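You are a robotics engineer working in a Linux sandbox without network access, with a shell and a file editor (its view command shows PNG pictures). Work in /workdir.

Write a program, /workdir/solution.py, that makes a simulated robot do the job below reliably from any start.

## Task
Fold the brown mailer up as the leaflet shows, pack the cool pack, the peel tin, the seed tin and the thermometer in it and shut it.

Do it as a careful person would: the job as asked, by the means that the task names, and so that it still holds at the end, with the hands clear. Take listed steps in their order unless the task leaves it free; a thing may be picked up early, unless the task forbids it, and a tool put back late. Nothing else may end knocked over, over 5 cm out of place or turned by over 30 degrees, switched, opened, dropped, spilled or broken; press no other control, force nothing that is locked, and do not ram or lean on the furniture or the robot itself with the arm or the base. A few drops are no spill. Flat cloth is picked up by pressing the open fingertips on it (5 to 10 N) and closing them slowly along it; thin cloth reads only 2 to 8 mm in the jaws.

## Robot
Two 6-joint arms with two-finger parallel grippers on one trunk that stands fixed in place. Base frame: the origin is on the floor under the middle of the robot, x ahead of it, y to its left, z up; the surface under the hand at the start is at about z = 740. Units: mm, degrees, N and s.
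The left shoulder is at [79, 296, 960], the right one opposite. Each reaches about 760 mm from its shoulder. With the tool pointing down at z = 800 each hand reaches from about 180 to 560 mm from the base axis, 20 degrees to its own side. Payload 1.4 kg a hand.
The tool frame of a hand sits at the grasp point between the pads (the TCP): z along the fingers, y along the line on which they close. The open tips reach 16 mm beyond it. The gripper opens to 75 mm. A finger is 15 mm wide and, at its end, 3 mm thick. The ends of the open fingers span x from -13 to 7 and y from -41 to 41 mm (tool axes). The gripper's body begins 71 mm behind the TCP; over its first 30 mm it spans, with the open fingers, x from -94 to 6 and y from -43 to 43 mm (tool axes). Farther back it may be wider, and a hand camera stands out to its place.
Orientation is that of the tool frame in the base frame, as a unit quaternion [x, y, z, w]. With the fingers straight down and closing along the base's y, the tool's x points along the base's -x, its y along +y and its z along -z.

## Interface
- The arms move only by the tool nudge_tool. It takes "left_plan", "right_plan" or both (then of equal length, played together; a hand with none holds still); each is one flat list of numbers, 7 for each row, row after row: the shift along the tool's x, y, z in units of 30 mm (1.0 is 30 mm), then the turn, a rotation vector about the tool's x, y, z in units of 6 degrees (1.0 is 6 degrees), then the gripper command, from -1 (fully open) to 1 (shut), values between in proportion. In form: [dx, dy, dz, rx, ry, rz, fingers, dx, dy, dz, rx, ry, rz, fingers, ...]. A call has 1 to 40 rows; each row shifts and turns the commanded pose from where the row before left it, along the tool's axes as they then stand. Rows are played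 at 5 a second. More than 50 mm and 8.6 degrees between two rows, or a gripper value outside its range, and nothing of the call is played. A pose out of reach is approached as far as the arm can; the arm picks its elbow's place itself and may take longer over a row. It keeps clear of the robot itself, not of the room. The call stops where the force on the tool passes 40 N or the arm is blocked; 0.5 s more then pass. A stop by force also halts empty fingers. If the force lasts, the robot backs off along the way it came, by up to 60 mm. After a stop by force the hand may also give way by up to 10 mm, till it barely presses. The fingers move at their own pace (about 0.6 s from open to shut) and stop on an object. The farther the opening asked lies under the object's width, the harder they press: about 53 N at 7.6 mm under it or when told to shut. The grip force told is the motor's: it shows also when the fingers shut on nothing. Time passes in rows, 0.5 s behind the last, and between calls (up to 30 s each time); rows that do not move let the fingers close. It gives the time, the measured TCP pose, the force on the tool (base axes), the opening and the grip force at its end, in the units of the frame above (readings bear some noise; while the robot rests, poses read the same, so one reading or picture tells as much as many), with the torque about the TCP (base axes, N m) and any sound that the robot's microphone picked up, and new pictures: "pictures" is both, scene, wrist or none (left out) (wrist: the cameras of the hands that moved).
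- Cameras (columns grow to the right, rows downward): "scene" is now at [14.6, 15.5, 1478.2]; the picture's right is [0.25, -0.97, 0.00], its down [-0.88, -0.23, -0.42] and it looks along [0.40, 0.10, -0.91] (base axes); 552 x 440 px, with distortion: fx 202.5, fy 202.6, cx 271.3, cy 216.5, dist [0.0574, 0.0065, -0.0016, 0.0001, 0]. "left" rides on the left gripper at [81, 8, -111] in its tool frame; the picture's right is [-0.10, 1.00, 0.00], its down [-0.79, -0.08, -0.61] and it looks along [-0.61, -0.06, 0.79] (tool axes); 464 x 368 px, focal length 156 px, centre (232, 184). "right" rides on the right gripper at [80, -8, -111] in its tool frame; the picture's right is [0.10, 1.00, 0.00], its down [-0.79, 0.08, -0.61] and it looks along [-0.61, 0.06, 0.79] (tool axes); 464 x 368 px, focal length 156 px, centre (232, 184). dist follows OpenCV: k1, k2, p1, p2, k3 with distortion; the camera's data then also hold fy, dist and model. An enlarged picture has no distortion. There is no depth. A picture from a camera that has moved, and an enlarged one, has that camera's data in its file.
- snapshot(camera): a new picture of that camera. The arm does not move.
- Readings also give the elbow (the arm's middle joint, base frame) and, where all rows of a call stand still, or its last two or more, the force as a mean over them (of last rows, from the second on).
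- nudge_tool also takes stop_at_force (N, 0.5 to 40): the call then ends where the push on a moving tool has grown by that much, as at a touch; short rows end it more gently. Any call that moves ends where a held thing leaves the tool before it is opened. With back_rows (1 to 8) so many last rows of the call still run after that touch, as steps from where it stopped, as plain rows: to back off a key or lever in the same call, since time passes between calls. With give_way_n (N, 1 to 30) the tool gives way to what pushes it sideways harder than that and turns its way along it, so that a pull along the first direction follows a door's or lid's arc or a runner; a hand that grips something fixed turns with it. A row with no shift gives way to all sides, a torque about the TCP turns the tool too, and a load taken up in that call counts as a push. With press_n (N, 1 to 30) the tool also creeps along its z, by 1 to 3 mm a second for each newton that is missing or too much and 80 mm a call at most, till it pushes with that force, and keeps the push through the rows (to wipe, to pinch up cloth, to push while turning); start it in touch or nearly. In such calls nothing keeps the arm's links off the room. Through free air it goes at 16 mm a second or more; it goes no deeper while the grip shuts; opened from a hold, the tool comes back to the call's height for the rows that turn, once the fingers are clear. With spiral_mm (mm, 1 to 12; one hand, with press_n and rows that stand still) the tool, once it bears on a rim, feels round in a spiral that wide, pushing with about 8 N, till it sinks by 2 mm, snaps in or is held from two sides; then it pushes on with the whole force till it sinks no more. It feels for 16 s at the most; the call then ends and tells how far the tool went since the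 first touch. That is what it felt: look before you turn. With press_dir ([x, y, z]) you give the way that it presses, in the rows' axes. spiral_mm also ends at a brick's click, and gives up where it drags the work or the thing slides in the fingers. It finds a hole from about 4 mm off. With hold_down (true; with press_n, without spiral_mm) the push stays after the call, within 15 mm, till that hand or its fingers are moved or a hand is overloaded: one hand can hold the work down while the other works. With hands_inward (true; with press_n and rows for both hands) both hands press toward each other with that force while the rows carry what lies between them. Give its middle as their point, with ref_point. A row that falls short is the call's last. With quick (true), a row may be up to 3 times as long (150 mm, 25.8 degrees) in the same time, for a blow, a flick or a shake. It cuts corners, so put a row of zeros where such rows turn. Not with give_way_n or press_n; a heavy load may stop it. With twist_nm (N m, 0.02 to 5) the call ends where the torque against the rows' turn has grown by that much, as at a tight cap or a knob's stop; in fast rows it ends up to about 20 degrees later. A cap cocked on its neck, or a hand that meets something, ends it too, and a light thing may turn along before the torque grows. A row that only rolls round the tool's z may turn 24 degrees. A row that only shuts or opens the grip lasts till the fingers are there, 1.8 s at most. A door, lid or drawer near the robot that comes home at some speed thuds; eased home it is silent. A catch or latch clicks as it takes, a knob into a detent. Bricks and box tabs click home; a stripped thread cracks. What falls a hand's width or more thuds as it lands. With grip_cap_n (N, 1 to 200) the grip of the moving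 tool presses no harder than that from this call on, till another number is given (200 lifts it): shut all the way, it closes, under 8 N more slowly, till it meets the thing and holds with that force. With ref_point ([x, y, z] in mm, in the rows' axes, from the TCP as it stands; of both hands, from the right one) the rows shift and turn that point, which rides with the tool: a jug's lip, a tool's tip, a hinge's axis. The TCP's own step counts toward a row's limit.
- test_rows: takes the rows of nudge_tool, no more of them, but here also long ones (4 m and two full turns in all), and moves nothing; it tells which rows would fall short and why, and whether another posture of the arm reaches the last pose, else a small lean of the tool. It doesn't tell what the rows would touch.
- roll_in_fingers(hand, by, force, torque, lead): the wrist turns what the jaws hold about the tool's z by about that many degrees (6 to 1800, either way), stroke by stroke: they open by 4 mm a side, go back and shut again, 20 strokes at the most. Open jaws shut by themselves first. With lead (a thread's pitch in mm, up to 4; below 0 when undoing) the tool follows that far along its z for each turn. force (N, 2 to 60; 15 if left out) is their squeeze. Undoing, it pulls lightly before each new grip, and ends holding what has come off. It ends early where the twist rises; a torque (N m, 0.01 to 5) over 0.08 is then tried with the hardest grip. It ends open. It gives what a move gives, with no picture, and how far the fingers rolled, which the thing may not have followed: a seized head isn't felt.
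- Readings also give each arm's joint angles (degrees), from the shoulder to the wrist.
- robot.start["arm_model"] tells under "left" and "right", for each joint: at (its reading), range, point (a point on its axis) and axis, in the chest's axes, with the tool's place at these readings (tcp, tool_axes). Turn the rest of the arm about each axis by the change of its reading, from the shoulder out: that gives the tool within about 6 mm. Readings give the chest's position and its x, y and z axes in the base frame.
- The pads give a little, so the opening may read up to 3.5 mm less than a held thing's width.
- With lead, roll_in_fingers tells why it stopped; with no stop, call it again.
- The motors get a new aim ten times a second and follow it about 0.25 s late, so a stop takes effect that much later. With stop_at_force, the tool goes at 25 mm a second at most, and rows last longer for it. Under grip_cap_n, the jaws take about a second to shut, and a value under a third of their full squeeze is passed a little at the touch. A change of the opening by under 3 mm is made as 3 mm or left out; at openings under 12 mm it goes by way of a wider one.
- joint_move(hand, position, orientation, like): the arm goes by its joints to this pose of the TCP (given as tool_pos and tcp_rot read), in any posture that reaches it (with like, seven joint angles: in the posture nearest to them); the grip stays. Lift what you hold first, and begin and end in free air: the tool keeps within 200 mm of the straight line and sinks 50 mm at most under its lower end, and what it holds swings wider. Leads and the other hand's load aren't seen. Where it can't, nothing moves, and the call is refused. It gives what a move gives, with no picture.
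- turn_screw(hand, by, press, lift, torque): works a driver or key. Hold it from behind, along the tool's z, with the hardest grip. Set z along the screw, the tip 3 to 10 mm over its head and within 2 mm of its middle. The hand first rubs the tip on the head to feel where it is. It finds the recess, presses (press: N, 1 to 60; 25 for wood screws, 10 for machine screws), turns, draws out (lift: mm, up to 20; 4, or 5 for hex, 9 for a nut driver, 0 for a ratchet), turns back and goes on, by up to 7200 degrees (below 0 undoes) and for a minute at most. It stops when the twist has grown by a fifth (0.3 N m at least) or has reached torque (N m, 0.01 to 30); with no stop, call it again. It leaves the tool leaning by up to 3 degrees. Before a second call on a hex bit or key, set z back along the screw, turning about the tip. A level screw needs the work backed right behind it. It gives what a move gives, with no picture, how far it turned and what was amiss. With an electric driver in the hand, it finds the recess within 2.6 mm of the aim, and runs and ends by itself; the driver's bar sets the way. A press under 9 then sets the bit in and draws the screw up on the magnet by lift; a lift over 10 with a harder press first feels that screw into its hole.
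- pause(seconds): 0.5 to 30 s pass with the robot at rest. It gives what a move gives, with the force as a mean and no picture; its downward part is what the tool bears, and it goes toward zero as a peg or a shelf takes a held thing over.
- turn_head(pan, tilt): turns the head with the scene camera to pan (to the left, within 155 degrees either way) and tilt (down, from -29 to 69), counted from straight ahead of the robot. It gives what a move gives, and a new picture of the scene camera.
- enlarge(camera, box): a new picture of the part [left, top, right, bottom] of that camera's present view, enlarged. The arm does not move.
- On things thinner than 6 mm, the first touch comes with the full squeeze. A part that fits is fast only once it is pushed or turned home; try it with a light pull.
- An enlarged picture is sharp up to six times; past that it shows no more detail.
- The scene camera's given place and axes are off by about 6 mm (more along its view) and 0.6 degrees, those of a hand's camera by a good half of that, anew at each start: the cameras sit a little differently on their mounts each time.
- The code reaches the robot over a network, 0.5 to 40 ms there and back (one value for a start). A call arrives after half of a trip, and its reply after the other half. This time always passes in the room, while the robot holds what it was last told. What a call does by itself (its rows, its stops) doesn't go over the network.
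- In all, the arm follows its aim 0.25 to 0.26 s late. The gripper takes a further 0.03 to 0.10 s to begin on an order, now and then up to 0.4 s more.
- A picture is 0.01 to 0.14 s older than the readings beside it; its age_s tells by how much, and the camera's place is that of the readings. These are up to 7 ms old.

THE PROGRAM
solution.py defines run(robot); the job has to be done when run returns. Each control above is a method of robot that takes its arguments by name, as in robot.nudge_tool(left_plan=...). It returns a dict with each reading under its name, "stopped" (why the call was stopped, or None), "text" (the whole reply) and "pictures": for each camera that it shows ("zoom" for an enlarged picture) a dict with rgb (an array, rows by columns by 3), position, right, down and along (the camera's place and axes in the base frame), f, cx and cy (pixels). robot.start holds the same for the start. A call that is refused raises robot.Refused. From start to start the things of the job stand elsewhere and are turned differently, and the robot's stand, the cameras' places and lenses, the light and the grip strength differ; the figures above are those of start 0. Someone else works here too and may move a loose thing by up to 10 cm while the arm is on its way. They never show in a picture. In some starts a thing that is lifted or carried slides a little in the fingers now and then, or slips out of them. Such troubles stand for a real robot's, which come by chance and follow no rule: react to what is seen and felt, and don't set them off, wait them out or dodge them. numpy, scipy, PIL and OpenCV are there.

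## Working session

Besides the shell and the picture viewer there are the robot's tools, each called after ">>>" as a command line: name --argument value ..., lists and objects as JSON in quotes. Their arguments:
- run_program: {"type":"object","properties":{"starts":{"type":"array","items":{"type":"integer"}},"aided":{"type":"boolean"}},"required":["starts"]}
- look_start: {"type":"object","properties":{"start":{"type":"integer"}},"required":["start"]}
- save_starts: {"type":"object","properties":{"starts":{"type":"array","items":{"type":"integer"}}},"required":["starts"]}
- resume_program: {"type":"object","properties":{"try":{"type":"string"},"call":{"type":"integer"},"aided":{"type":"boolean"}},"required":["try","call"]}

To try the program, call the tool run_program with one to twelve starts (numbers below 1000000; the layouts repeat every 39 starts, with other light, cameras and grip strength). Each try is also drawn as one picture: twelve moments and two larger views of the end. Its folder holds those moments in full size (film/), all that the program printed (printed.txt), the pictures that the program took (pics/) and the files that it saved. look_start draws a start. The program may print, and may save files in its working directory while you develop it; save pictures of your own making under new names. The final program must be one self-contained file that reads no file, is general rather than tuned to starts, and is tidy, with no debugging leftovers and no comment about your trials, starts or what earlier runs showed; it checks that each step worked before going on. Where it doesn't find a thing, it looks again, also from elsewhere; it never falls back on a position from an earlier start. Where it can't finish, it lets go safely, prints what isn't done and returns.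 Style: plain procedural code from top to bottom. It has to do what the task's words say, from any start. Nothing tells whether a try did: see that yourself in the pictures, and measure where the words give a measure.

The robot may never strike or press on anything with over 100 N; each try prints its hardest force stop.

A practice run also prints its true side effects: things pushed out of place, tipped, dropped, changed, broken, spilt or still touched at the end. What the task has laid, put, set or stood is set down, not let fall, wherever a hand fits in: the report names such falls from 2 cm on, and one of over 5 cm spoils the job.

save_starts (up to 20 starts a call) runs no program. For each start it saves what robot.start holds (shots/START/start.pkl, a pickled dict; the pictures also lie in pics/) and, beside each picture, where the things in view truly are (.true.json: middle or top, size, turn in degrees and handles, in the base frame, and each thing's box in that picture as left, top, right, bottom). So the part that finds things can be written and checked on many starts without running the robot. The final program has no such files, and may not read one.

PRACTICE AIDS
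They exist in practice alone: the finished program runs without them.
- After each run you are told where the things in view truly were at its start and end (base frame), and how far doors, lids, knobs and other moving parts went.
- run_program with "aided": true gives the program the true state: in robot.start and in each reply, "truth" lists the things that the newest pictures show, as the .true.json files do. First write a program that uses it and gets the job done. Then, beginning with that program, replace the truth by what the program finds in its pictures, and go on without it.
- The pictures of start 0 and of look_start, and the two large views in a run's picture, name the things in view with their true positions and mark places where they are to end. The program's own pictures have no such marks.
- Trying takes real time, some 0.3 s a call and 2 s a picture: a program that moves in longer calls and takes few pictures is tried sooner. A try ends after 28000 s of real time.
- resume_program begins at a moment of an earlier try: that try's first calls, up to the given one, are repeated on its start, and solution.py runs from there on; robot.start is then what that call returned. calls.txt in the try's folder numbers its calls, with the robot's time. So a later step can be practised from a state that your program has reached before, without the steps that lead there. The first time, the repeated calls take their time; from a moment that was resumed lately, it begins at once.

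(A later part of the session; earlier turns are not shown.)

```bash
cd /workdir && cat src/e_calibrate.py src/f_things.py
```

```text
# ---------------------------------------------------------------- calibrating the arms and cameras on the flat blank

FINGER_ENDS = np.array([[6, -39, 15.5], [6, 39, 15.5]])
ARM_SPREAD = np.array([1, 1, 1, 2, 2, 2, 3, 3, 3, .35, .35, .35, 1e-3, .04, .1, .3, .4, .5, 4, 4, 1])
EYE_SPREAD = np.array([6, 6, 10, .01, .01, .01])
# postures for the left hand's views: offset from the blank, height, turn of the hand, its lean, and where to
FIRST_VIEWS = [(0, 90, 850, -10, 10, -40), (20, 0, 820, -70, 25, -70), (-30, 30, 820, 30, 20, -20), (30, -10, 850, -30, 35, -50)]
SECOND_VIEWS = [(0, 130, 825, 0, 55, -90), (0, 70, 830, -110, 25, -100), (0, -20, 820, 0, 8, 0), (-10, 60, 820, 0, 35, -60)]


def fit_outline(p, B):
    """The camera's pose in the flat blank's frame, the weights of that pose, and the share of the outline matched."""
    rgb, C, free = p['rgb'].astype(float), inv(B) @ p['pose'], EDGE_GAP > 8
    warm, bright = blur(rgb[..., 0] - np.exp(G['grey'][1]) * rgb[..., 2], .6), rgb.sum(2)
    X = np.c_[EDGE[free], np.full(free.sum(), CARD)]

    def pixels(points, change=np.zeros(6)):
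        return project(dict(p, pose=C @ twist(change)), points)

    for reach in 24, 16, 10, 6, 4, 3, 3:
        q = pixels(X)
        n = (pixels(X + EDGE_ALONG[free, :3] / 2) - q) @ [[0, 1], [-1, 0]]
        n /= norm(n, axis=1)[:, None] + 1e-9
        offsets = np.arange(-reach - 3, reach + 3.1, .5)
        Q = q[:, None] + n[:, None] * offsets[:, None]
        c, light = (map_coordinates(image, [Q[..., 1], Q[..., 0]], order=1, mode='nearest') for image in (warm, bright))
        step = (c[:, 4:-8] - c[:, 8:-4]) * (light[:, 12:] > .45 * light[:, :-12])
        best = step[:, 1:-1].argmax(1) + 1
        a, b, c = (step[np.arange(len(q)), best + k] for k in (-1, 0, 1))
        off = offsets[6:-6][best] + .5 * np.clip(.5 * (a - c) / np.minimum(a - 2 * b + c, -1e-6), -1, 1)
        shown = (xf(inv(C), X)[:, 2] > 20) & ((q > 3) & (q < np.array(rgb.shape[1::-1]) - 4)).all(1)
        found = shown & (b > .25 * np.percentile(b, 80))
        J = np.transpose([((pixels(X, d) - q) * n).sum(1) / d.sum() for d in np.diag([.1] * 3 + [1e-3] * 3)])
        x = np.zeros(6)
        for k in range(1, 9):
            w = found / (1 + ((off - J @ x) / max(.35, reach / 3 / k)) ** 2) ** 2
            H = J.T @ (J * w[:, None]) + np.diag([1e-3] * 3 + [20] * 3) * reach
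            x = np.linalg.solve(H, J.T @ (w * off))
        C = C @ twist(x)
    weights = inv(np.linalg.cholesky(.6 * inv(H) + np.diag([.5] * 3 + [np.radians(.08)] * 3) ** 2))
    return C, weights, (found & (abs(off - J @ x) < 1)).sum() / max(shown.sum(), 100)


def finger_end(p, guess):
    """The pixel of a dark fingertip near where it is expected, or None."""
    scale = p['f'] / 156.5
    left, top = np.round(guess - 11 * scale).astype(int).clip(0)
    part = blur(p['rgb'].mean(2), .8)[top:int(guess[1] + 11 * scale), left:int(guess[0] + 11 * scale)]
    dark, light = np.percentile(part, 4), np.median(part[:len(part) // 4])
    labels = cv2.connectedComponents(np.uint8(part < (dark + light) / 2))[1]
    rows, cols = np.nonzero(labels == max(labels[-1], key=lambda k: k and (labels == k).sum()))
    if light > dark + 15 and rows.min() > 0:
        return np.array([left + cols[rows < rows.min() + 2 * scale].mean(), top + rows.min() - .5])


def hand_views(hand, postures):
    """The hand camera's poses over the blank in several postures, and where the fingertips are in its picture."""
    s, views, close = SIDE[hand], [], []
    x, y = np.clip(xf(G['B'], MIDDLE)[:2], (350, -130), (440, 130))
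    for dx, dy, z, turn, lean, toward in postures:
        R = rot([sn(s * toward), -cs(s * toward), 0], lean) @ aim(0, s * turn)
        travel({hand: goal(R, [x + dx, y + s * dy, z], (0, 0, 0), w=75)}, settle=1)
        C, weights, share = fit_outline(hand_view(hand), G['B'])
        dbg(share < .5 and say('view', hand, '%.2f' % share))
        if share > .4:
            q = inverse(hand, reading(hand))[0]
            views.append((hand, (q, weight_torques(hand, q)), C, weights))
        if z < 840:
            close.append(call('enlarge', camera=hand, box=[168, 113, 296, 214.5])['pictures']['zoom'])
    go_home(hand)
    p = dict(close[0], rgb=np.max([c['rgb'] for c in close], 0), pose=MOUNT[hand])
    ends = [(hand, dict(p, rgb=None), X, finger_end(p, project(p, X))) for X in FINGER_ENDS]
    return views, [end for end in ends if end[3] is not None]


def calibrate(postures):
    """Adds a round of views of the blank, and finds the errors of the arms and the head camera from all rounds."""
    (views, ends), (more_views, more_ends) = hand_views('left', postures), hand_views('right', postures)
    if look()[0] > 5 or min(len(views), len(more_views)) < 2:
        raise Stopped('the blank did not lie still')
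    p = mailer_view()
    G['rounds'].append((place_of(G['B']), views + more_views + [('head', camera(p), *fit_outline(p, G['B'])[:2])]))
    G['ends'] += ends + more_ends

    def unpack(x):
        blanks = [flat(*place + 20 * change) for (place, _), change in zip(G['rounds'], x[48:].reshape(-1, 3))]
        return {'left': x[:21] * ARM_SPREAD, 'right': x[21:42] * ARM_SPREAD}, twist(x[42:48] * EYE_SPREAD), blanks

    def misfit(x):
        (errors, eye, blanks), rest = unpack(x), [x]
        for B, (_, seen) in zip(blanks, G['rounds']):
            for by, read, C, weights in seen:
                T = read @ eye if by == 'head' else true_pose(by, errors[by], *read) @ mount(by, errors[by])
                E = inv(B @ C) @ T
                rest.append(weights @ np.r_[E[:3, 3], rotvec(E[:3, :3])])
        for hand, close, X, pixel in G['ends']:
            rest.append((project(dict(close, pose=mount(hand, errors[hand])), X) - pixel) * 450 / close['f'])
        return np.concatenate(rest)

    best = least_squares(misfit, np.zeros(48 + 3 * len(G['rounds'])), loss='soft_l1', f_scale=2.5, max_nfev=15)
    errors, G['eye'], (*_, G['B']) = unpack(best.x)
    for hand in SIDE:
        G[hand]['errors'] = errors[hand]
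    dbg(say('calibrated', len(views + more_views), len(G['ends']), 'cost %.0f' % best.cost, 'eye', G['eye'][:3, 3], np.degrees(rotvec(G['eye'][:3, :3])), errors['left'][:6], errors['right'][:6]))
# ---------------------------------------------------------------- finding the things to be packed

THINGS = {'cool pack': (84, 50, 18), 'peel tin': (46, 46, 18), 'seed tin': (46, 46, 18), 'thermometer': (60, 32, 16)}


def outline(name, margin, z):
    """Points round a thing at a height, by so many millimetres outside it."""
    length, breadth, _ = THINGS[name]
    P = np.c_[cs(np.arange(5, 360, 10)), sn(np.arange(5, 360, 10))]
    if length > breadth:
        P /= (P ** 10).sum(1)[:, None] ** .1
    return np.c_[P * [length / 2 + margin, breadth / 2 + margin], np.full(len(P), z)]


def likeness(name, t, J, px):
    """How much each pixel looks like the thing (blue, orange, gold, or colourless print), and how unlike what is round it."""
    warm, red = t[..., 1], t[..., 1] / 2 - t[..., 2]
    if name == 'peel tin':
        xx, xy, yy = (blur(j, px) for j in J)
        crossing = np.sqrt(np.maximum(xx + yy - np.hypot(xx - yy, 2 * xy), 0))
        coloured, dark = np.clip((abs(warm) - .15) / .12, 0, 1), np.clip((-blur(t[..., 0], px) - .45) / .25, 0, 1)
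        busy = np.clip(np.sqrt(J[0] + J[2]) / .04 - .4, 0, 1.5)
        return np.tanh(crossing / .05) - 2 * coloured - 2 * dark, busy * (1 - blur(coloured, 1))
    orange = np.clip((red - .33) / .12, 0, 1)
    like = {'cool pack': np.clip((-warm - .25) / .2, 0, 1), 'thermometer': orange,
            'seed tin': np.clip((warm - .55) / .15, 0, 1) * (1 - 2 * orange)}[name]
    return like, like.clip(0)


def fit_thing(p, name, middle, reach, z=0):
    """The place (x, y, yaw) near the middle that looks most like the thing standing at that height, and its score."""
    t, (length, breadth, height) = against_table(p), THINGS[name]
    J, px = edge_tensor(t), p['f'] / norm(p['pose'][:3, 3] - [*middle, TABLE])
    like, unlike = likeness(name, t, J, 4 * px)
    inside = np.concatenate([outline(name, margin, z + height)[::step] for margin, step in ((-3, 2), (-8, 3), (-14, 4))])
    around = outline(name, 16, z + 9)[::2]

    def rough(places):
        return gathered(p, like, inside, places) - gathered(p, unlike, around, places)

    def score(places):
        top, foot = (project(p, placed(outline(name, 0, z + h), places)) for h in (height - 1, 1))
        along = np.roll(top, 1, 1) - np.roll(top, -1, 1)
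        out = along @ [[0, 1], [-1, 0]] / (norm(along, axis=2, keepdims=True) + 1e-6)
        out *= np.sign(((top - top.mean(1, keepdims=True)) * out).sum(2, keepdims=True)) * (1 + 1.5 * px)
        limb = np.where(((foot - top) * out).sum(2, keepdims=True) > 0, foot, top)
        if name == 'peel tin':
            return rough(places) + np.tanh(edge_strength(J, top, along) / .05).mean(1)
        return rough(places) + (sample(like, limb - out) - sample(unlike, limb + out)).mean(1)

    places = grid(*(np.arange(m - r, m + r + 1, 6) for m, r in zip(middle, np.broadcast_to(reach, 2))), [0])
    turns = np.arange(0, 180, 20) if length > breadth else [0]
    places = (places[np.argsort(rough(places))[-300:], None] + np.outer(turns, UP)).reshape(-1, 3)
    for step in 2.5, 1, .4:
        near = np.arange(-3, 4) * step
        places = places[score(places).argmax()] + grid(near, near, 2 * near if length > breadth else [0])
    scores = score(places)
    return places[scores.argmax()], scores.max()


def in_mailer(place):
    return (abs(xf(inv(G['B']), [*place[:2], TABLE])[:2]) < (86, 56)).all()


def rest_height(name, place):
    """How high over the table a thing stands at a place: on the mailer's floor, or on what is packed there."""
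    below = [p[3] + THINGS[other][2] for other, p in G['things'].items()
             if other in G['packed'] and other != name and norm(p[:2] - place[:2]) < 30]
    return max(below, default=CARD * in_mailer(place))


def find(name):
    """Finds a thing where it was last, or else anywhere on the table, with the hands out of the way."""
    for out in None, 480, 310, 560:
        place = G['things'].get(name)
        if out:
            go_home(out=out)
            place = fit_thing(overview(), name, (460, 0), (290, 620))[0]
        if place is not None:
            z = rest_height(name, place)
            place, score = fit_thing(zoom([*place[:2], TABLE + z], 150), name, place[:2], 50, z)
            dbg(score < 1.2 and say(name, 'score %.2f' % score))
            if score > 1:
                G['things'][name] = np.r_[place, z]
                dbg(report_item(name))
                return
    raise Unfinished(f'the {name} is not to be found')


# ---------------------------------------------------------------- moving the things

def jaws(place, toward, lean, w, lift=0):
    """The hand astride a thing that stands at a place (x, y, yaw, height), or so much higher."""
    return goal(aim(lean, toward), [*place[:2], TABLE + place[3] + 12.5 + lift], (-2, 0, 9), w=w)


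def obstacles(name):
    """Points on the raised parts of the mailer and on the other things."""
    card = xf(G['B'], card_points(G['folds'], 9))
    things = [placed(outline(other, margin, p[3] + THINGS[other][2]), p[None, :3])[0]
              for other, p in G['things'].items() if other != name for margin in (0, -10)]
    return np.concatenate([card[card[:, 2] > TABLE + 8]] + things)


def clearance(g, points):
    """How near the fingers and the gripper's body come to the points."""
    x, y, z = xf(inv(g['T']), points).T
    back, thick = (np.interp(-z, [-16, 0, 20, 33, 56], sizes) for sizes in ([6, 15, 38, 50, 92], [3, 5.5, 10, 16, 28]))
    fingers = np.max([x - 6.5, -back - x, abs(y) - g['w'] / 2 - thick, g['w'] / 2 - abs(y), z - 16], 0)
    body = np.max([x - np.where(z < -96, 97, 6.5), -94 - x, abs(y) - 50, z + 56], 0)
    return min(fingers.min(), body.min())


def choose_grip(name, target, leans):
    """The hand, the way that it points and its lean that best take a thing and set it down at the target."""
    (length, breadth, _), place, points = THINGS[name], G['things'][name], obstacles(name)
    if length > breadth:
        towards = [(place[2] + turn + off, off) for turn in (0, 180) for off in (0, -12, 12, -25, 25, -35, 35)]
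    else:
        towards = [(toward, 0) for toward in range(0, 360, 15)]
    grips = []
    for hand in SIDE:
        for lean in leans:
            there = min(room(hand, jaws(target, target[2], lean, 0, lift)['T']) for lift in (0, 80))
            for toward, off in towards:
                g = jaws(place, toward, lean, min(75, breadth + 28 + abs(off)))
                reach = min(there, room(hand, g['T']), room(hand, shift(40 * UP) @ g['T']))
                clear = min(clearance(g, points), 12) if reach > 2.5 else 0
                if clear > 0:
                    worth = min(reach, 14) + 1.5 * clear - abs(off) / 3 - abs(lean - 25) / 10 + 5 * (SIDE[hand] * place[1] > 0)
                    grips.append((worth, hand, toward, off, lean, g['w']))
    return max(grips)[1:] if grips else None


def carry_over(hand, start, end):
    """Carries a thing level and low over the table, higher only across the mailer's walls."""
    shoulder, way = np.array([60, 300 * SIDE[hand], 0]), []
    a, b = (xf(g['T'], g['point']) for g in (start, end))
    rolls = [wrapped(azimuth(-g['T'][:, 0]) - azimuth(p - shoulder)) for g, p in ((start, a), (end, b))]
    for t in np.linspace(0, 1, 13):
        p = a + t * (b - a)
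        turn = azimuth(p - shoulder) + np.interp(t, [.25, .8], rolls) - azimuth(-end['T'][:, 0])
        p[2] = TABLE + np.interp(norm(p[:2] - G['B'][:2, 3]), [170, 240], [100 if fold('front') > 30 else 48, 48])
        way.append(goal(rot(UP, turn) @ end['T'][:3, :3], p, end['point']))
    drive({hand: way}, 40, 7.5, carrying=True)


def set_down(hand, name, g):
    drive({hand: [moved(g, shift(18 * UP)), moved(g, shift(-1.5 * UP))]}, 10, settle=1, carrying=True)
    dbg(sh('down', hand))
    drive({hand: dict(g, w=THINGS[name][1] + 9)}, settle=2, grip_cap_n=200)
    drive({hand: [drawn_back(stay(hand), 10, 18), above(drawn_back(stay(hand), 25), 110)]}, 20)


def move_thing(name, target, leans):
    """Takes a thing to the target (x, y, yaw, height); tells whether there was a grip for that."""
    grip = choose_grip(name, target, leans)
    dbg(say('grip', name, grip))
    if not grip:
        return False
    (hand, toward, off, lean, w), place, breadth = grip, G['things'][name], THINGS[name][1]
    travel({hand: [above(stay(hand, w=w), 150), jaws(place, toward, lean, w, 75)]}, settle=1)
    seen, score = fit_thing(hand_view(hand), name, place[:2], 60, place[3])
    dbg(say('near', seen - place[:3], '%.2f' % score))
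    if score < .8 or norm(seen[:2] - place[:2]) > 25:
        raise Stopped('the thing is no longer there')
    place = G['things'][name] = np.r_[seen, place[3]]
    if THINGS[name][0] > breadth:
        toward += wrapped(seen[2] + off - toward, 180)
    drive({hand: [jaws(place, toward, lean, w, lift) for lift in (25, 0)]}, 15)
    drive({hand: stay(hand, w=0)}, settle=5, grip_cap_n=30)
    dbg(sh('holds', hand))
    if not breadth - 6 < width(hand) < breadth + 5:
        raise Stopped('a bad grip')
    start, end = stay(hand), jaws(target, target[2], lean, 0)
    try:
        carry_over(hand, start, end)
        call('pause', seconds=.5)
        held = xf(where(hand), start['point']) - (TABLE + 12.5) * UP
        seen, score = fit_thing(hand_view(hand), name, held[:2], 15, held[2])
        slid = (seen[:2] - held[:2]) @ [cs(target[2]), sn(target[2])] * (score > .6)
        dbg(say('in hand', seen[:2] - held[:2], '%.2f' % score, width(hand)))
        if width(hand) < breadth - 8:
            raise Stopped('the thing has slipped out')
        G['things'][name] = target
        set_down(hand, name, moved(end, shift([-slid * cs(target[2]), -slid * sn(target[2]), 0])))
    except Stopped:
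        if width(hand) > breadth - 8 and stay(hand)['w'] == 0:
            G['things'][name] = place
            carry_over(hand, stay(hand), start)
            set_down(hand, name, start)
        raise
    return True


def park(name, keep_clear):
    """Sets a thing down at its side of the table, away from the others and from the points to be kept clear."""
    s = np.sign(G['things'][name][1])
    spots = grid(np.arange(max(G['edge'] + 60, 330), 600, 15), s * np.arange(390, 501, 15))
    others = np.array([p[:2] for other, p in G['things'].items() if other != name])
    free = np.minimum(norm(spots[:, None] - others, axis=2).min(1) - 110, norm(spots[:, None] - keep_clear, axis=2).min(1) - 85)
    spots = spots[np.argsort(norm(spots - (420, 400 * s), axis=1) - 10 * free.clip(None, 5))]
    if not any(move_thing(name, np.r_[spot, toward * s, 0], range(-30, 51, 10)) for spot in spots[:24:4] for toward in (0, 60, -60)):
        raise Unfinished(f'the {name} is out of reach')


def pack(name, u, base=None):
    """Packs a thing on the floor of the mailer, or on another thing."""
    spot = G['things'][base][:2] if base else xf(G['B'], [u, 4, 0])[:2]
    if not move_thing(name, np.r_[spot, place_of(G['B'])[2] + 90, rest_height(name, spot)], range(20, 41, 5)):
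        park(name, G['B'][None, :2, 3])
```

```bash
cd /workdir && cat src/g_blank.py src/h_sides.py src/i_lid.py
```

```text
# ---------------------------------------------------------------- sliding the flat blank

SPOTS = np.array([(s * u, v, CARD) for s in (1, -1) for u, v in
                  ((190, 33), (190, -33), (122, 0), (118, -85), (50, -90), (118, 85), (108, 180), (50, 170), (45, 250))])


def on_the_way(A, B, t):
    return between(A @ shift(MIDDLE), B @ shift(MIDDLE), t) @ shift(-MIDDLE)


def standing(hand, p):
    """Fingers about upright at a point of the table."""
    out = p[:2] - [60, 300 * SIDE[hand]]
    return aim(np.clip((norm(out) - 480) / 5, 0, 25), azimuth(out))


def pressing_spots(B):
    """Two spots far apart on the blank that the hands can press, over the table, all the way to B."""
    paths = np.array([xf(on_the_way(G['B'], B, t), SPOTS) for t in (0, .5, 1)])
    ease = {h: [min(min(room(h, goal(standing(h, p), p)['T']), (p[0] - G['edge'] - 15) / 2) for p in path)
                for path in paths.transpose(1, 0, 2)] for h in SIDE}
    pairs = []
    for i, k in grid(range(len(SPOTS)), range(len(SPOTS))):
        apart, across = norm(SPOTS[i] - SPOTS[k]), (paths[:, i, 1] - paths[:, k, 1]).min()
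        least = min(ease['left'][i], ease['right'][k], (across - 120) / 8)
        if apart > 255 and least > 3:
            pairs.append((min(least, 10) + apart / 15 - norm((SPOTS[i] + SPOTS[k]) / 2 - MIDDLE) / 12, i, k))
    return pairs and dict(zip(SIDE, SPOTS[list(max(pairs)[1:])]))


def slide(target):
    """Draws the blank toward the target with two fingertips, as far as one stroke goes."""
    A, turn = G['B'], wrapped(place_of(target)[2] - place_of(G['B'])[2])
    far = xf(A, MIDDLE)[0] > xf(target, MIDDLE)[0] + 50  # turned there, it might sweep what stands behind it
    for most, share in (15 if far else 58, 1), (40, 1), (25, 1), (12, 1), (12, .5), (0, .3):
        middle = xf(A, MIDDLE) + share * 1.1 * (xf(target, MIDDLE) - xf(A, MIDDLE))
        B = pose(rot(UP, np.clip(turn + np.clip(turn, -8, 8), -most, most)) @ A[:3, :3], middle) @ shift(-MIDDLE)
        spots = pressing_spots(B)
        if spots:
            break
    else:
        raise Unfinished('the blank is out of reach')
    dbg(say('slide', place_of(B), spots))
    rise = dict.fromkeys(SIDE, 0)

    def press(hand, t, z=0, force=0, pull=0):
        p, ahead = (xf(on_the_way(A, B, k), spots[hand]) for k in (t, t + .01))
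        R = standing(hand, p)
        return goal(R, p + (z + rise[hand]) * UP, lowest(R), force * (pull * (ahead - p) / (norm(ahead - p) + .05) - UP))

    travel({h: press(h, 0, 35) for h in SIDE})
    drive({h: [press(h, 0, 7), press(h, 0), press(h, 0, 0, 7)] for h in SIDE}, 10)
    for h in SIDE:
        rise[h] += bear(h, 10)
    drive({h: [press(h, t, 0, 7, 1) for t in np.linspace(0, 1, 6)] for h in SIDE}, 20)
    drive({h: [press(h, 1, 3), press(h, 1, 50)] for h in SIDE}, 15)
    G['B'] = on_the_way(A, B, .85)


def lies_at(target, mm, deg):
    return (gap(G['B'] @ shift(MIDDLE / 2), target @ shift(MIDDLE / 2)) < (mm, deg)).all()


# ---------------------------------------------------------------- the front and back walls

def near_side():
    """The axis of the mailer that points at the robot."""
    return np.round(G['B'][:3, :3].T @ [-1, 0, 0] / 1.4)


def pinch_up(hand, flap, along, length, tilt=40, lean=0):
    """One fingertip in the crease, the other at the flap's edge; the hand tilts and takes the flap up."""
    out = np.array([*PANELS[flap][2], 0])
    crease = np.r_[PANELS[flap][1], CARD] + along * near_side()
    dip, wide = G['dips'].get(flap, -3.7), length + 13

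    def way(angle, force=0, z=0, w=0, share=0):
        e = cs(angle) * out + sn(angle) * UP
        R = axes(sn(angle) * out - cs(angle) * UP, near_side()) @ rot([0, -1, 0], lean)
        point = (min(lean, 6), np.sign(R[:, 1] @ e) * (share - .5) * length, 16)
        return at_mailer(R, crease + share * length * e + z * UP, point, -force * UP, w)

    def level(force, z, w=wide):
        return way(dip, force, z - 1.4 - length / 2 * sn(dip), w, .5)

    travel({hand: level(0, 40)})
    drive({hand: [level(0, 8), level(0, 0), level(14, 0)]}, 8)
    rise = bear(hand, 21)
    drive({hand: level(14, rise, 0)}, settle=5, grip_cap_n=13)
    dbg(sh('pinch %.1f' % dip, hand))
    first, angle = width(hand), 0
    for next_angle in 7, .6 * tilt, tilt:
        if width(hand) > length - 14:
            angle = next_angle
            drive({hand: way(angle, 16, rise)}, deg=6, grip_cap_n=13 if angle < 8 else 22)
            rise += bear(hand, 21) if angle < tilt else 0
    dbg(say('tilted', angle, width(hand)))
    if width(hand) > length - 14:
        call('pause', seconds=3)
        G['folds'][flap] = 19
    G['dips'][flap] = dip + (2 if first < length - 5 else -1.5)
    drive({hand: [way(angle / 2, 10, rise), way(angle / 2, 0, 5)]}, deg=6)
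    drive({hand: way(angle / 2, 0, 8, wide)}, settle=1, grip_cap_n=200)
    drive({hand: way(angle / 2, 0, 60, wide)})


def hold(hand, R, spot, force=22, over=110):
    """Presses the mailer's floor down with the shut fingertips, coming in at that height."""
    def press(z, newtons=0):
        return at_mailer(R, [*spot, CARD + z], lowest(R), -newtons * UP)

    travel({hand: [above(stay(hand, w=0), max(over, 150)), press(over)]})
    drive({hand: [press(40), press(10)]}, 25)
    drive({hand: [press(0), press(0, force - 6)]}, 5)
    bear(hand, force)


def let_go(hand, back=0, up=110):
    drive({hand: [drawn_back(stay(hand), 0, 4), drawn_back(stay(hand), back, up)]}, 25)


def poke(wall, r, z, lean, F=(0, 0)):
    """Shut fingers that point in over a wall's crease, their tip r outside it and z over the table."""
    out = np.array([*PANELS[wall][2], 0])
    crease = np.r_[PANELS[wall][1], 0] - (22 if wall == 'back' else 0) * near_side()
    R = axes(-sn(lean) * out - cs(lean) * UP, near_side())
    return at_mailer(R, crease + r * out + z * UP, (0, -3 * np.sign(R[:, 1] @ out), 16), F[0] * out + F[1] * UP)


def behind(wall, angle, r, lean, force=0):
    """The fingertips on the outside of a wall that is folded by that angle."""
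    return poke(wall, r * cs(angle) + 1.4 * sn(angle), 1.4 + r * sn(angle) - 1.4 * cs(angle), lean,
                (-force * sn(angle), force * cs(angle)))


def overfold(hand, wall, angles, leans, holder=None):
    """Pushes a wall far past upright and holds it there until the crease has set, so that it springs back upright."""
    def way(angle, force, r=0):
        return behind(wall, angle, r or 50 - angle / 25, np.interp(angle, angles, leans), force)

    drive({hand: [way(a, 1 + a / 25) for a in np.linspace(angles[0], 136, 9)] + [way(146, 26 if holder else 20)]}, 10)
    if holder:
        let_go(holder, 70, 20)
        drive({hand: way(150, 30)})
    call('pause', seconds=8)
    dbg(peek('peak'))
    drive({hand: [way(*a) for a in ((135, 5, 43), (120, 3, 41), (100, 1, 39), (80, 0, 38), (70, 0, 38))]}, 15)
    drive({hand: drawn_back(stay(hand), 40, 20)})
    G['folds'][wall] = 85


def raise_back(hand):
    """Gets under the raised tuck flap, lifts the lid to start the back wall's crease, and then folds that wall."""
    hold(OTHER[hand], axes([0, sn(20), -cs(20)], near_side()), (-45 * near_side()[0], -15))
    travel({hand: poke('back', 250, 50, 57)})
    if fold('back') < 28:
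        drive({hand: [poke('back', *a) for a in ((234, 10, 57), (202, 10, 57), (198, 25, 68))]}, 10)
        drive({hand: [behind('back', a, r, 80) for a, r in ((16, 198), (33, 198), (52, 198), (35, 195), (33, 150), (32, 110))]}, 20)
        drive({hand: [behind('back', a, 105 + a / 6, 80, 2) for a in (45, 60, 70, 80)]}, 20)
        dbg(peek('up'))
        drive({hand: [behind('back', a, 112, 80) for a in (60, 40)]}, 25)
    drive({hand: poke('back', 90, 24, 68)}, 25)
    drive({hand: poke('back', 43, 22, 68)}, 12)
    overfold(hand, 'back', [35, 50, 80, 146], [68, 76, 76, 45], OTHER[hand])
    G['folds']['lid'] = -25
    drive({hand: poke('back', 200, 70, 57)})


def raise_front(hand):
    travel({hand: poke('front', 85, 50, 50)})
    hold(OTHER[hand], axes([0, sn(7), -cs(7)], near_side()) @ rot([0, -1, 0], 12), (0, 12), over=260)
    drive({hand: [poke('front', 70, 10, 50), poke('front', 46, 10, 50)]}, 10)
    overfold(hand, 'front', [20, 50, 140], [50, 60, 60])
    let_go(OTHER[hand], up=260)
    travel({OTHER[hand]: above(home(OTHER[hand], 0), 260)})


def draw_round(hand, target):
    """Takes the front wall between the fingers and draws the mailer over the table to the target."""
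    A = G['B']
    R = axes(-UP, [-SIDE[hand], 0, 0]) @ rot([0, -1, 0], 18)

    def grip(t, z, w):
        return moved(goal(R, [0, -57, z], w=w), on_the_way(A, target, t))

    travel({hand: [above(stay(hand), 260), grip(0, 260, 45)]})
    drive({hand: grip(0, 85, 45)})
    drive({hand: grip(0, 25, 45)}, 20)
    drive({hand: grip(0, 25, 0)}, settle=3)
    if not 1 < width(hand) < 6:
        raise Stopped('the wall is not in the fingers')
    drive({hand: [grip(t, 27, 0) for t in np.linspace(0, 1, 8)]}, 20, 5, settle=1)
    G['B'] = target
    drive({hand: [grip(1, 25, 0), grip(1, 25, 45)]}, settle=2)
    drive({hand: grip(1, 120, 45)})
# ---------------------------------------------------------------- the ears and the side walls
# From here on the front wall faces the robot; s is 1 for the right side and -1 for the left.

HAND = {1: 'right', -1: 'left'}
FRONT = np.array([0, -1, 0])


def hold_floor(s):
    """The other hand holds the mailer down for work on side s."""
    hold(HAND[-s], rot([0, 1, 0], -10 * s) @ axes([0, sn(22), -cs(22)], FRONT), (-30 * s, -12), 20)


def from_side(s, lean, yaw):
    """Fingers that point in from side s, turned by yaw toward the back."""
    return axes([-s * sn(lean) * cs(yaw), sn(lean) * sn(yaw), -cs(lean)], FRONT)


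def fold_ear(s, wall):
    hand, e, W = HAND[s], PANELS[wall][2][1], frames(G['folds'])[wall]
    first, clear, yaws = (-20, 8, [8, 40]) if wall == 'back' else (-14, 18, [0, 10])

    def way(angle, r=28, force=0, z=20, off=0):
        along, away = np.array([s * cs(angle), 0, sn(angle)]), np.array([s * sn(angle), 0, -cs(angle)])
        p = xf(W, [90 * s, (56.5 + z) * e, 1.4] + r * along + (7 + off) * away)
        F = [-force * s * sn(min(angle, 90)), -force * e * cs(min(angle, 90)), 0]
        return at_mailer(from_side(s, 57, np.interp(angle, [30, 145], yaws)), [*p[:2], z], TIP, F)

    travel({hand: way(first, 80, 0, 45, clear)})
    drive({hand: [way(first, r, 0, 20, clear) for r in (60, 40)] + [way(a, 38 - a / 9, .5 + a / 70) for a in range(0, 101, 20)]
           + [way(120, 30, 2.5), way(135, 36, 3.5), way(146, 42, 4.5)]}, 12)
    call('pause', seconds=6)
    dbg(peek('ear'))
    drive({hand: [way(125, 32), way(95), way(75, off=25, z=25), way(75, off=60, z=55)]}, 20)
    G['folds'][wall + ' ear' + END[s]] = 85


def straighten(s, wall):
    """Pushes the front or back wall upright again by its end."""
    e = PANELS[wall][2][1]

    def way(u, off, z=34, force=0):
        return at_mailer(from_side(s, 60, -8 if e > 0 else 20), [u * s, (64.5 + off) * e, z], TIP, [0, -force * e, 0])

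    travel({HAND[s]: way(150, 20, 55)})
    drive({HAND[s]: [way(120, 20), way(83, 20), way(83, -3, force=2)]}, 12, settle=1)
    drive({HAND[s]: [way(83, 12), way(150, 12, 55)]}, 20)
    G['folds'][wall] = 85


def at_side(s, r, z, lean, F=(0, 0), w=0, back=3):
    """The inner fingertip r outside the side wall's crease and z over the table."""
    R = rot([0, s, 0], lean) @ axes([0, sn(20), -cs(20)], FRONT)
    return at_mailer(R, [(93.2 + r) * s, -14, z], (0, -(w / 2 + back) * s * np.sign(R[0, 1]), 16), [s * F[0], 0, F[1]], w)


def roll_side(s):
    """Raises the outer wall, rolls the inner wall over the ears with one finger while the other backs it, and seats it."""
    hand = HAND[s]

    def raising(a):
        b, d, force = 20 + .3 * a, 37.2 + a / 15, 1 + a / 50
        r = 58.1 * cs(a) + 6.8 * cs(a + b / 2) + d * cs(a + b) + 1.4 * sn(a + b)
        z = 1.4 + 58.1 * sn(a) + 6.8 * sn(a + b / 2) + d * sn(a + b) - 1.4 * cs(a + b)
        return at_side(s, r, z, np.interp(a, [10, 40, 86], [58, 62, 32]), (-force * sn(a + b), force * cs(a + b)), 0,
                       np.interp(a + b, [120, 200], [3, 0]))

    def rolling(angle, d, lean, force, off=0):
        return at_side(s, d * cs(angle), 61.5 + d * sn(angle), lean, (0, -force), (off + 1 - d * cs(angle)) / cs(lean), 0)

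    travel({hand: at_side(s, 150, 50, 55)})
    drive({hand: [at_side(s, 132, 11, 55), at_side(s, 104, 11, 55)]}, 10)
    drive({hand: [raising(a) for a in (10, 25, 40, 55, 70, 80, 86)]}, 12)
    dbg(peek('up'))
    drive({hand: rolling(132, 51, 32, 2, 22)}, 6, settle=1)
    drive({hand: [rolling(*a) for a in ((135, 50, 55, 3), (153, 43, 44, 4), (170, 37, 32, 5))]}, 6, 4)
    dbg(peek('170'))
    drive({hand: [rolling(*a) for a in ((195, 41, 18, 4), (222, 45, 4, 3))]}, 6, 4)
    dbg(peek('222'))
    drive({hand: [rolling(*a) for a in ((229, 33, 0, 0), (240, 25, 0, 0))]}, 5, 4)
    drive({hand: at_side(s, -8, 42, 0, w=9.5, back=0)}, settle=2)
    dbg(sh('shut', hand), peek('shut'))
    drive({hand: at_side(s, -8, 24, 0, (0, -14), 9.5, 0)}, 3, settle=1)
    dbg(sh('seat', hand), peek('seat'))
    drive({hand: dict(drawn_back(stay(hand), 0, 3), w=30)}, settle=2, grip_cap_n=200)
    drive({hand: drawn_back(stay(hand), 0, 90)})
    G['folds'].update({'outer' + END[s]: 90, 'top' + END[s]: 80, 'inner' + END[s]: 99})
# ---------------------------------------------------------------- the lid

def lid_frames(lid, tuck=0):
    return frames({'back': 89, 'lid': lid, 'tuck': tuck})


def at_wing(s, lid, angle, w, r=40, off=0):
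    """The side's hand astride the lid's edge, one fingertip behind the wing when that is folded by the angle."""
    R, depth = axes([-s * sn(62) * cs(5), -cs(62), -sn(62) * sn(5)], FRONT), 3.5 + off
    p = [s * (82.2 + r * cs(angle) + depth * sn(angle)), 178, 1.4 + r * sn(angle) - depth * cs(angle)]
    return moved(goal(R, p, (0, (w / 2 + 1.5) * np.sign(R[2, 1]), 16), w=w), G['B'] @ lid_frames(lid)['lid'])


def at_tuck(s, lid, tuck, w, off=0, force=0):
    """The side's hand astride the tuck flap, pushing down along the lid."""
    lean, F = 58 if s < 0 else 38, lid_frames(lid, tuck)
    g = drawn_back(goal(axes([-s * sn(lean), -cs(lean), 0], FRONT), [18 * s, 240, 1.4], w=w), off)
    return dict(moved(g, G['B'] @ F['tuck']), F=-force * (G['B'] @ F['lid'])[:3, 1])


def at_front(s, z, w):
    return at_mailer(aim(42, 90 + 90 * s), [58 * s, -57, z], w=w)


def take_lid(s):
    """The hand of side s takes the front wall, and the other hand the tuck flap."""
    hand, holder, lid, tuck = HAND[s], HAND[-s], fold('lid'), fold('tuck')
    travel({holder: [above(stay(holder, w=70), 260), at_tuck(-s, lid, tuck, 70, 85)], hand: at_front(s, 95, 40)})
    drive({holder: at_tuck(-s, lid, tuck, 70), hand: at_front(s, 42, 40)}, 20)
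    drive({holder: at_tuck(-s, lid, tuck, 0), hand: at_front(s, 42, 0)}, settle=3)
    dbg(sh('top', holder))
    if width(holder) < 1:
        raise Stopped('the tuck flap is not in the fingers')


def leave_lid(s, tuck):
    hand, holder = HAND[s], HAND[-s]
    drive({holder: at_tuck(-s, 5, tuck, 0)}, 15)
    drive({holder: at_tuck(-s, 5, tuck, 70), hand: stay(hand, w=40)}, settle=2)
    drive({holder: at_tuck(-s, 5, tuck, 70, 70), hand: drawn_back(stay(hand), 70, 10)})
    G['folds'].update(lid=0, tuck=tuck)


def fold_wing(s):
    """While the other hand keeps the lid upright, squeezes the wing flat on it so that it springs back square."""
    hand, holder, tuck = HAND[s], HAND[-s], fold('tuck')
    take_lid(s)
    drive({holder: [at_tuck(-s, a, tuck, 0, 0, f) for a, f in zip(np.linspace(fold('lid'), 13, 4), (0, 4, 10, 18))]}, 15)
    drive({hand: at_front(s, 42, 40)}, settle=1)
    drive({hand: drawn_back(at_front(s, 42, 40), 80, 10)})
    G['folds']['lid'] = 10
    look({'lid': (2, 18)})
    lid = fold('lid')
    travel({hand: [moved(at_wing(s, lid, 0, 50, 130, -60), shift(20 * UP)), at_wing(s, lid, 0, 50, 85, 14)]})
    drive({hand: [at_wing(s, lid, 0, 50, 40, 12)] + [at_wing(s, lid, a, 50 + a / 7) for a in (0, 20, 40, 60, 80, 100, 115)]}, 12)
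    drive({hand: [at_wing(s, lid, a, 40 * sn(a) + 3.5) for a in (120, 135, 150, 160)]}, 8, settle=2)
    call('pause', seconds=7)
    dbg(peek('wing'))
    drive({hand: [at_wing(s, lid, a, 40 * sn(a) + 8) for a in (140, 120, 100)]
           + [at_wing(s, lid, 80, 55), at_wing(s, lid, 80, 55, off=50)]}, 15)
    G['folds']['wing' + END[s]] = 92
    leave_lid(s, tuck)


def fold_tuck():
    """Sets the tuck flap's crease."""
    take_lid(-1)
    first = (fold('lid') + 4, fold('tuck') + 10)
    drive({'right': [at_tuck(1, *a, 0) for a in (first, (8, 40), (0, 62), (-10, 83), (-20, 100))]}, 12, 5, settle=2)
    dbg(peek('tuck'))
    drive({'right': [at_tuck(1, *a, 0) for a in ((-10, 80), (5, 60), (22, 50))]}, 12, 5)
    leave_lid(-1, 50)


def astride(lean):
    return axes([0, sn(lean), -cs(lean)], [1, 0, 0]) @ rot([0, -1, 0], 38)


def tucking(lid, tuck, force=0, off=0, slack=0):
    """The right hand astride the lid's front crease: the near fingertip on the tuck flap, the far one on the lid."""
    F, R = lid_frames(lid, tuck), astride(lid - 27 + max(116 - tuck, 0) / 3)
    near, side = xf(F['tuck'], [0, 224 + np.interp(tuck, [50, 85], [44, 35]), -off]), np.sign(R[1, 1])
    w = min(xf(inv(F['lid']), near)[2] / -(side * R[:, 1] @ F['lid'][:3, 2]) + slack, 66)
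    return at_mailer(R, near, (6, -side * w / 2, 16), -force * F['lid'][:3, 1], w)


def on_lid(lid, lean, w, force=0, off=0):
    """The far fingertip on the lid."""
    F, R = lid_frames(lid)['lid'], astride(lean)
    return at_mailer(R, xf(F, [0, 186, -off]), (6, np.sign(R[1, 1]) * w / 2, 16), force * F[:3, 2], w)


def shut_lid():
    """Pinches the tuck flap in, brings it down behind the front wall, and presses the lid home."""
    lid, tuck = fold('lid'), fold('tuck')
    travel({'right': [above(stay('right'), 260), drawn_back(tucking(lid, tuck, 0, 12, 35), 50)]})
    drive({'right': [tucking(lid, tuck, 0, off, 35) for off in (12, 0)]}, 15)
    drive({'right': [tucking(max(a, lid + 5), *more) for a, *more in
                     ((0, 70, 2, 0, 25), (12, 90, 4, 0, 14), (13, 105, 6, 0, 8), (14, 118, 7, 0, 6), (16, 122, 5, 0, -1))]}, 8, 4)
    dbg(sh('pinch', 'right'), peek('pinch'))
    drive({'right': [tucking(a, 122, 1 + (a < 40), 0, -1) for a in (30, 50, 60, 69) if a > lid]}, 8, 4)
    dbg(sh('69', 'right'), peek('69'))
    drive({'right': [on_lid(70, 25, 48, 2), on_lid(72, 8, 66, 2)]}, 6, 4)
    drive({'right': [on_lid(a, 5, 66, force) for a, force in ((80, 4), (90, 6), (90, 14))]}, 6)
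    call('pause', seconds=6)
    drive({'right': [on_lid(90, 5, 66, 0, off) for off in (5, 70)]}, 15)
    G['folds'].update(lid=90, tuck=90)
```

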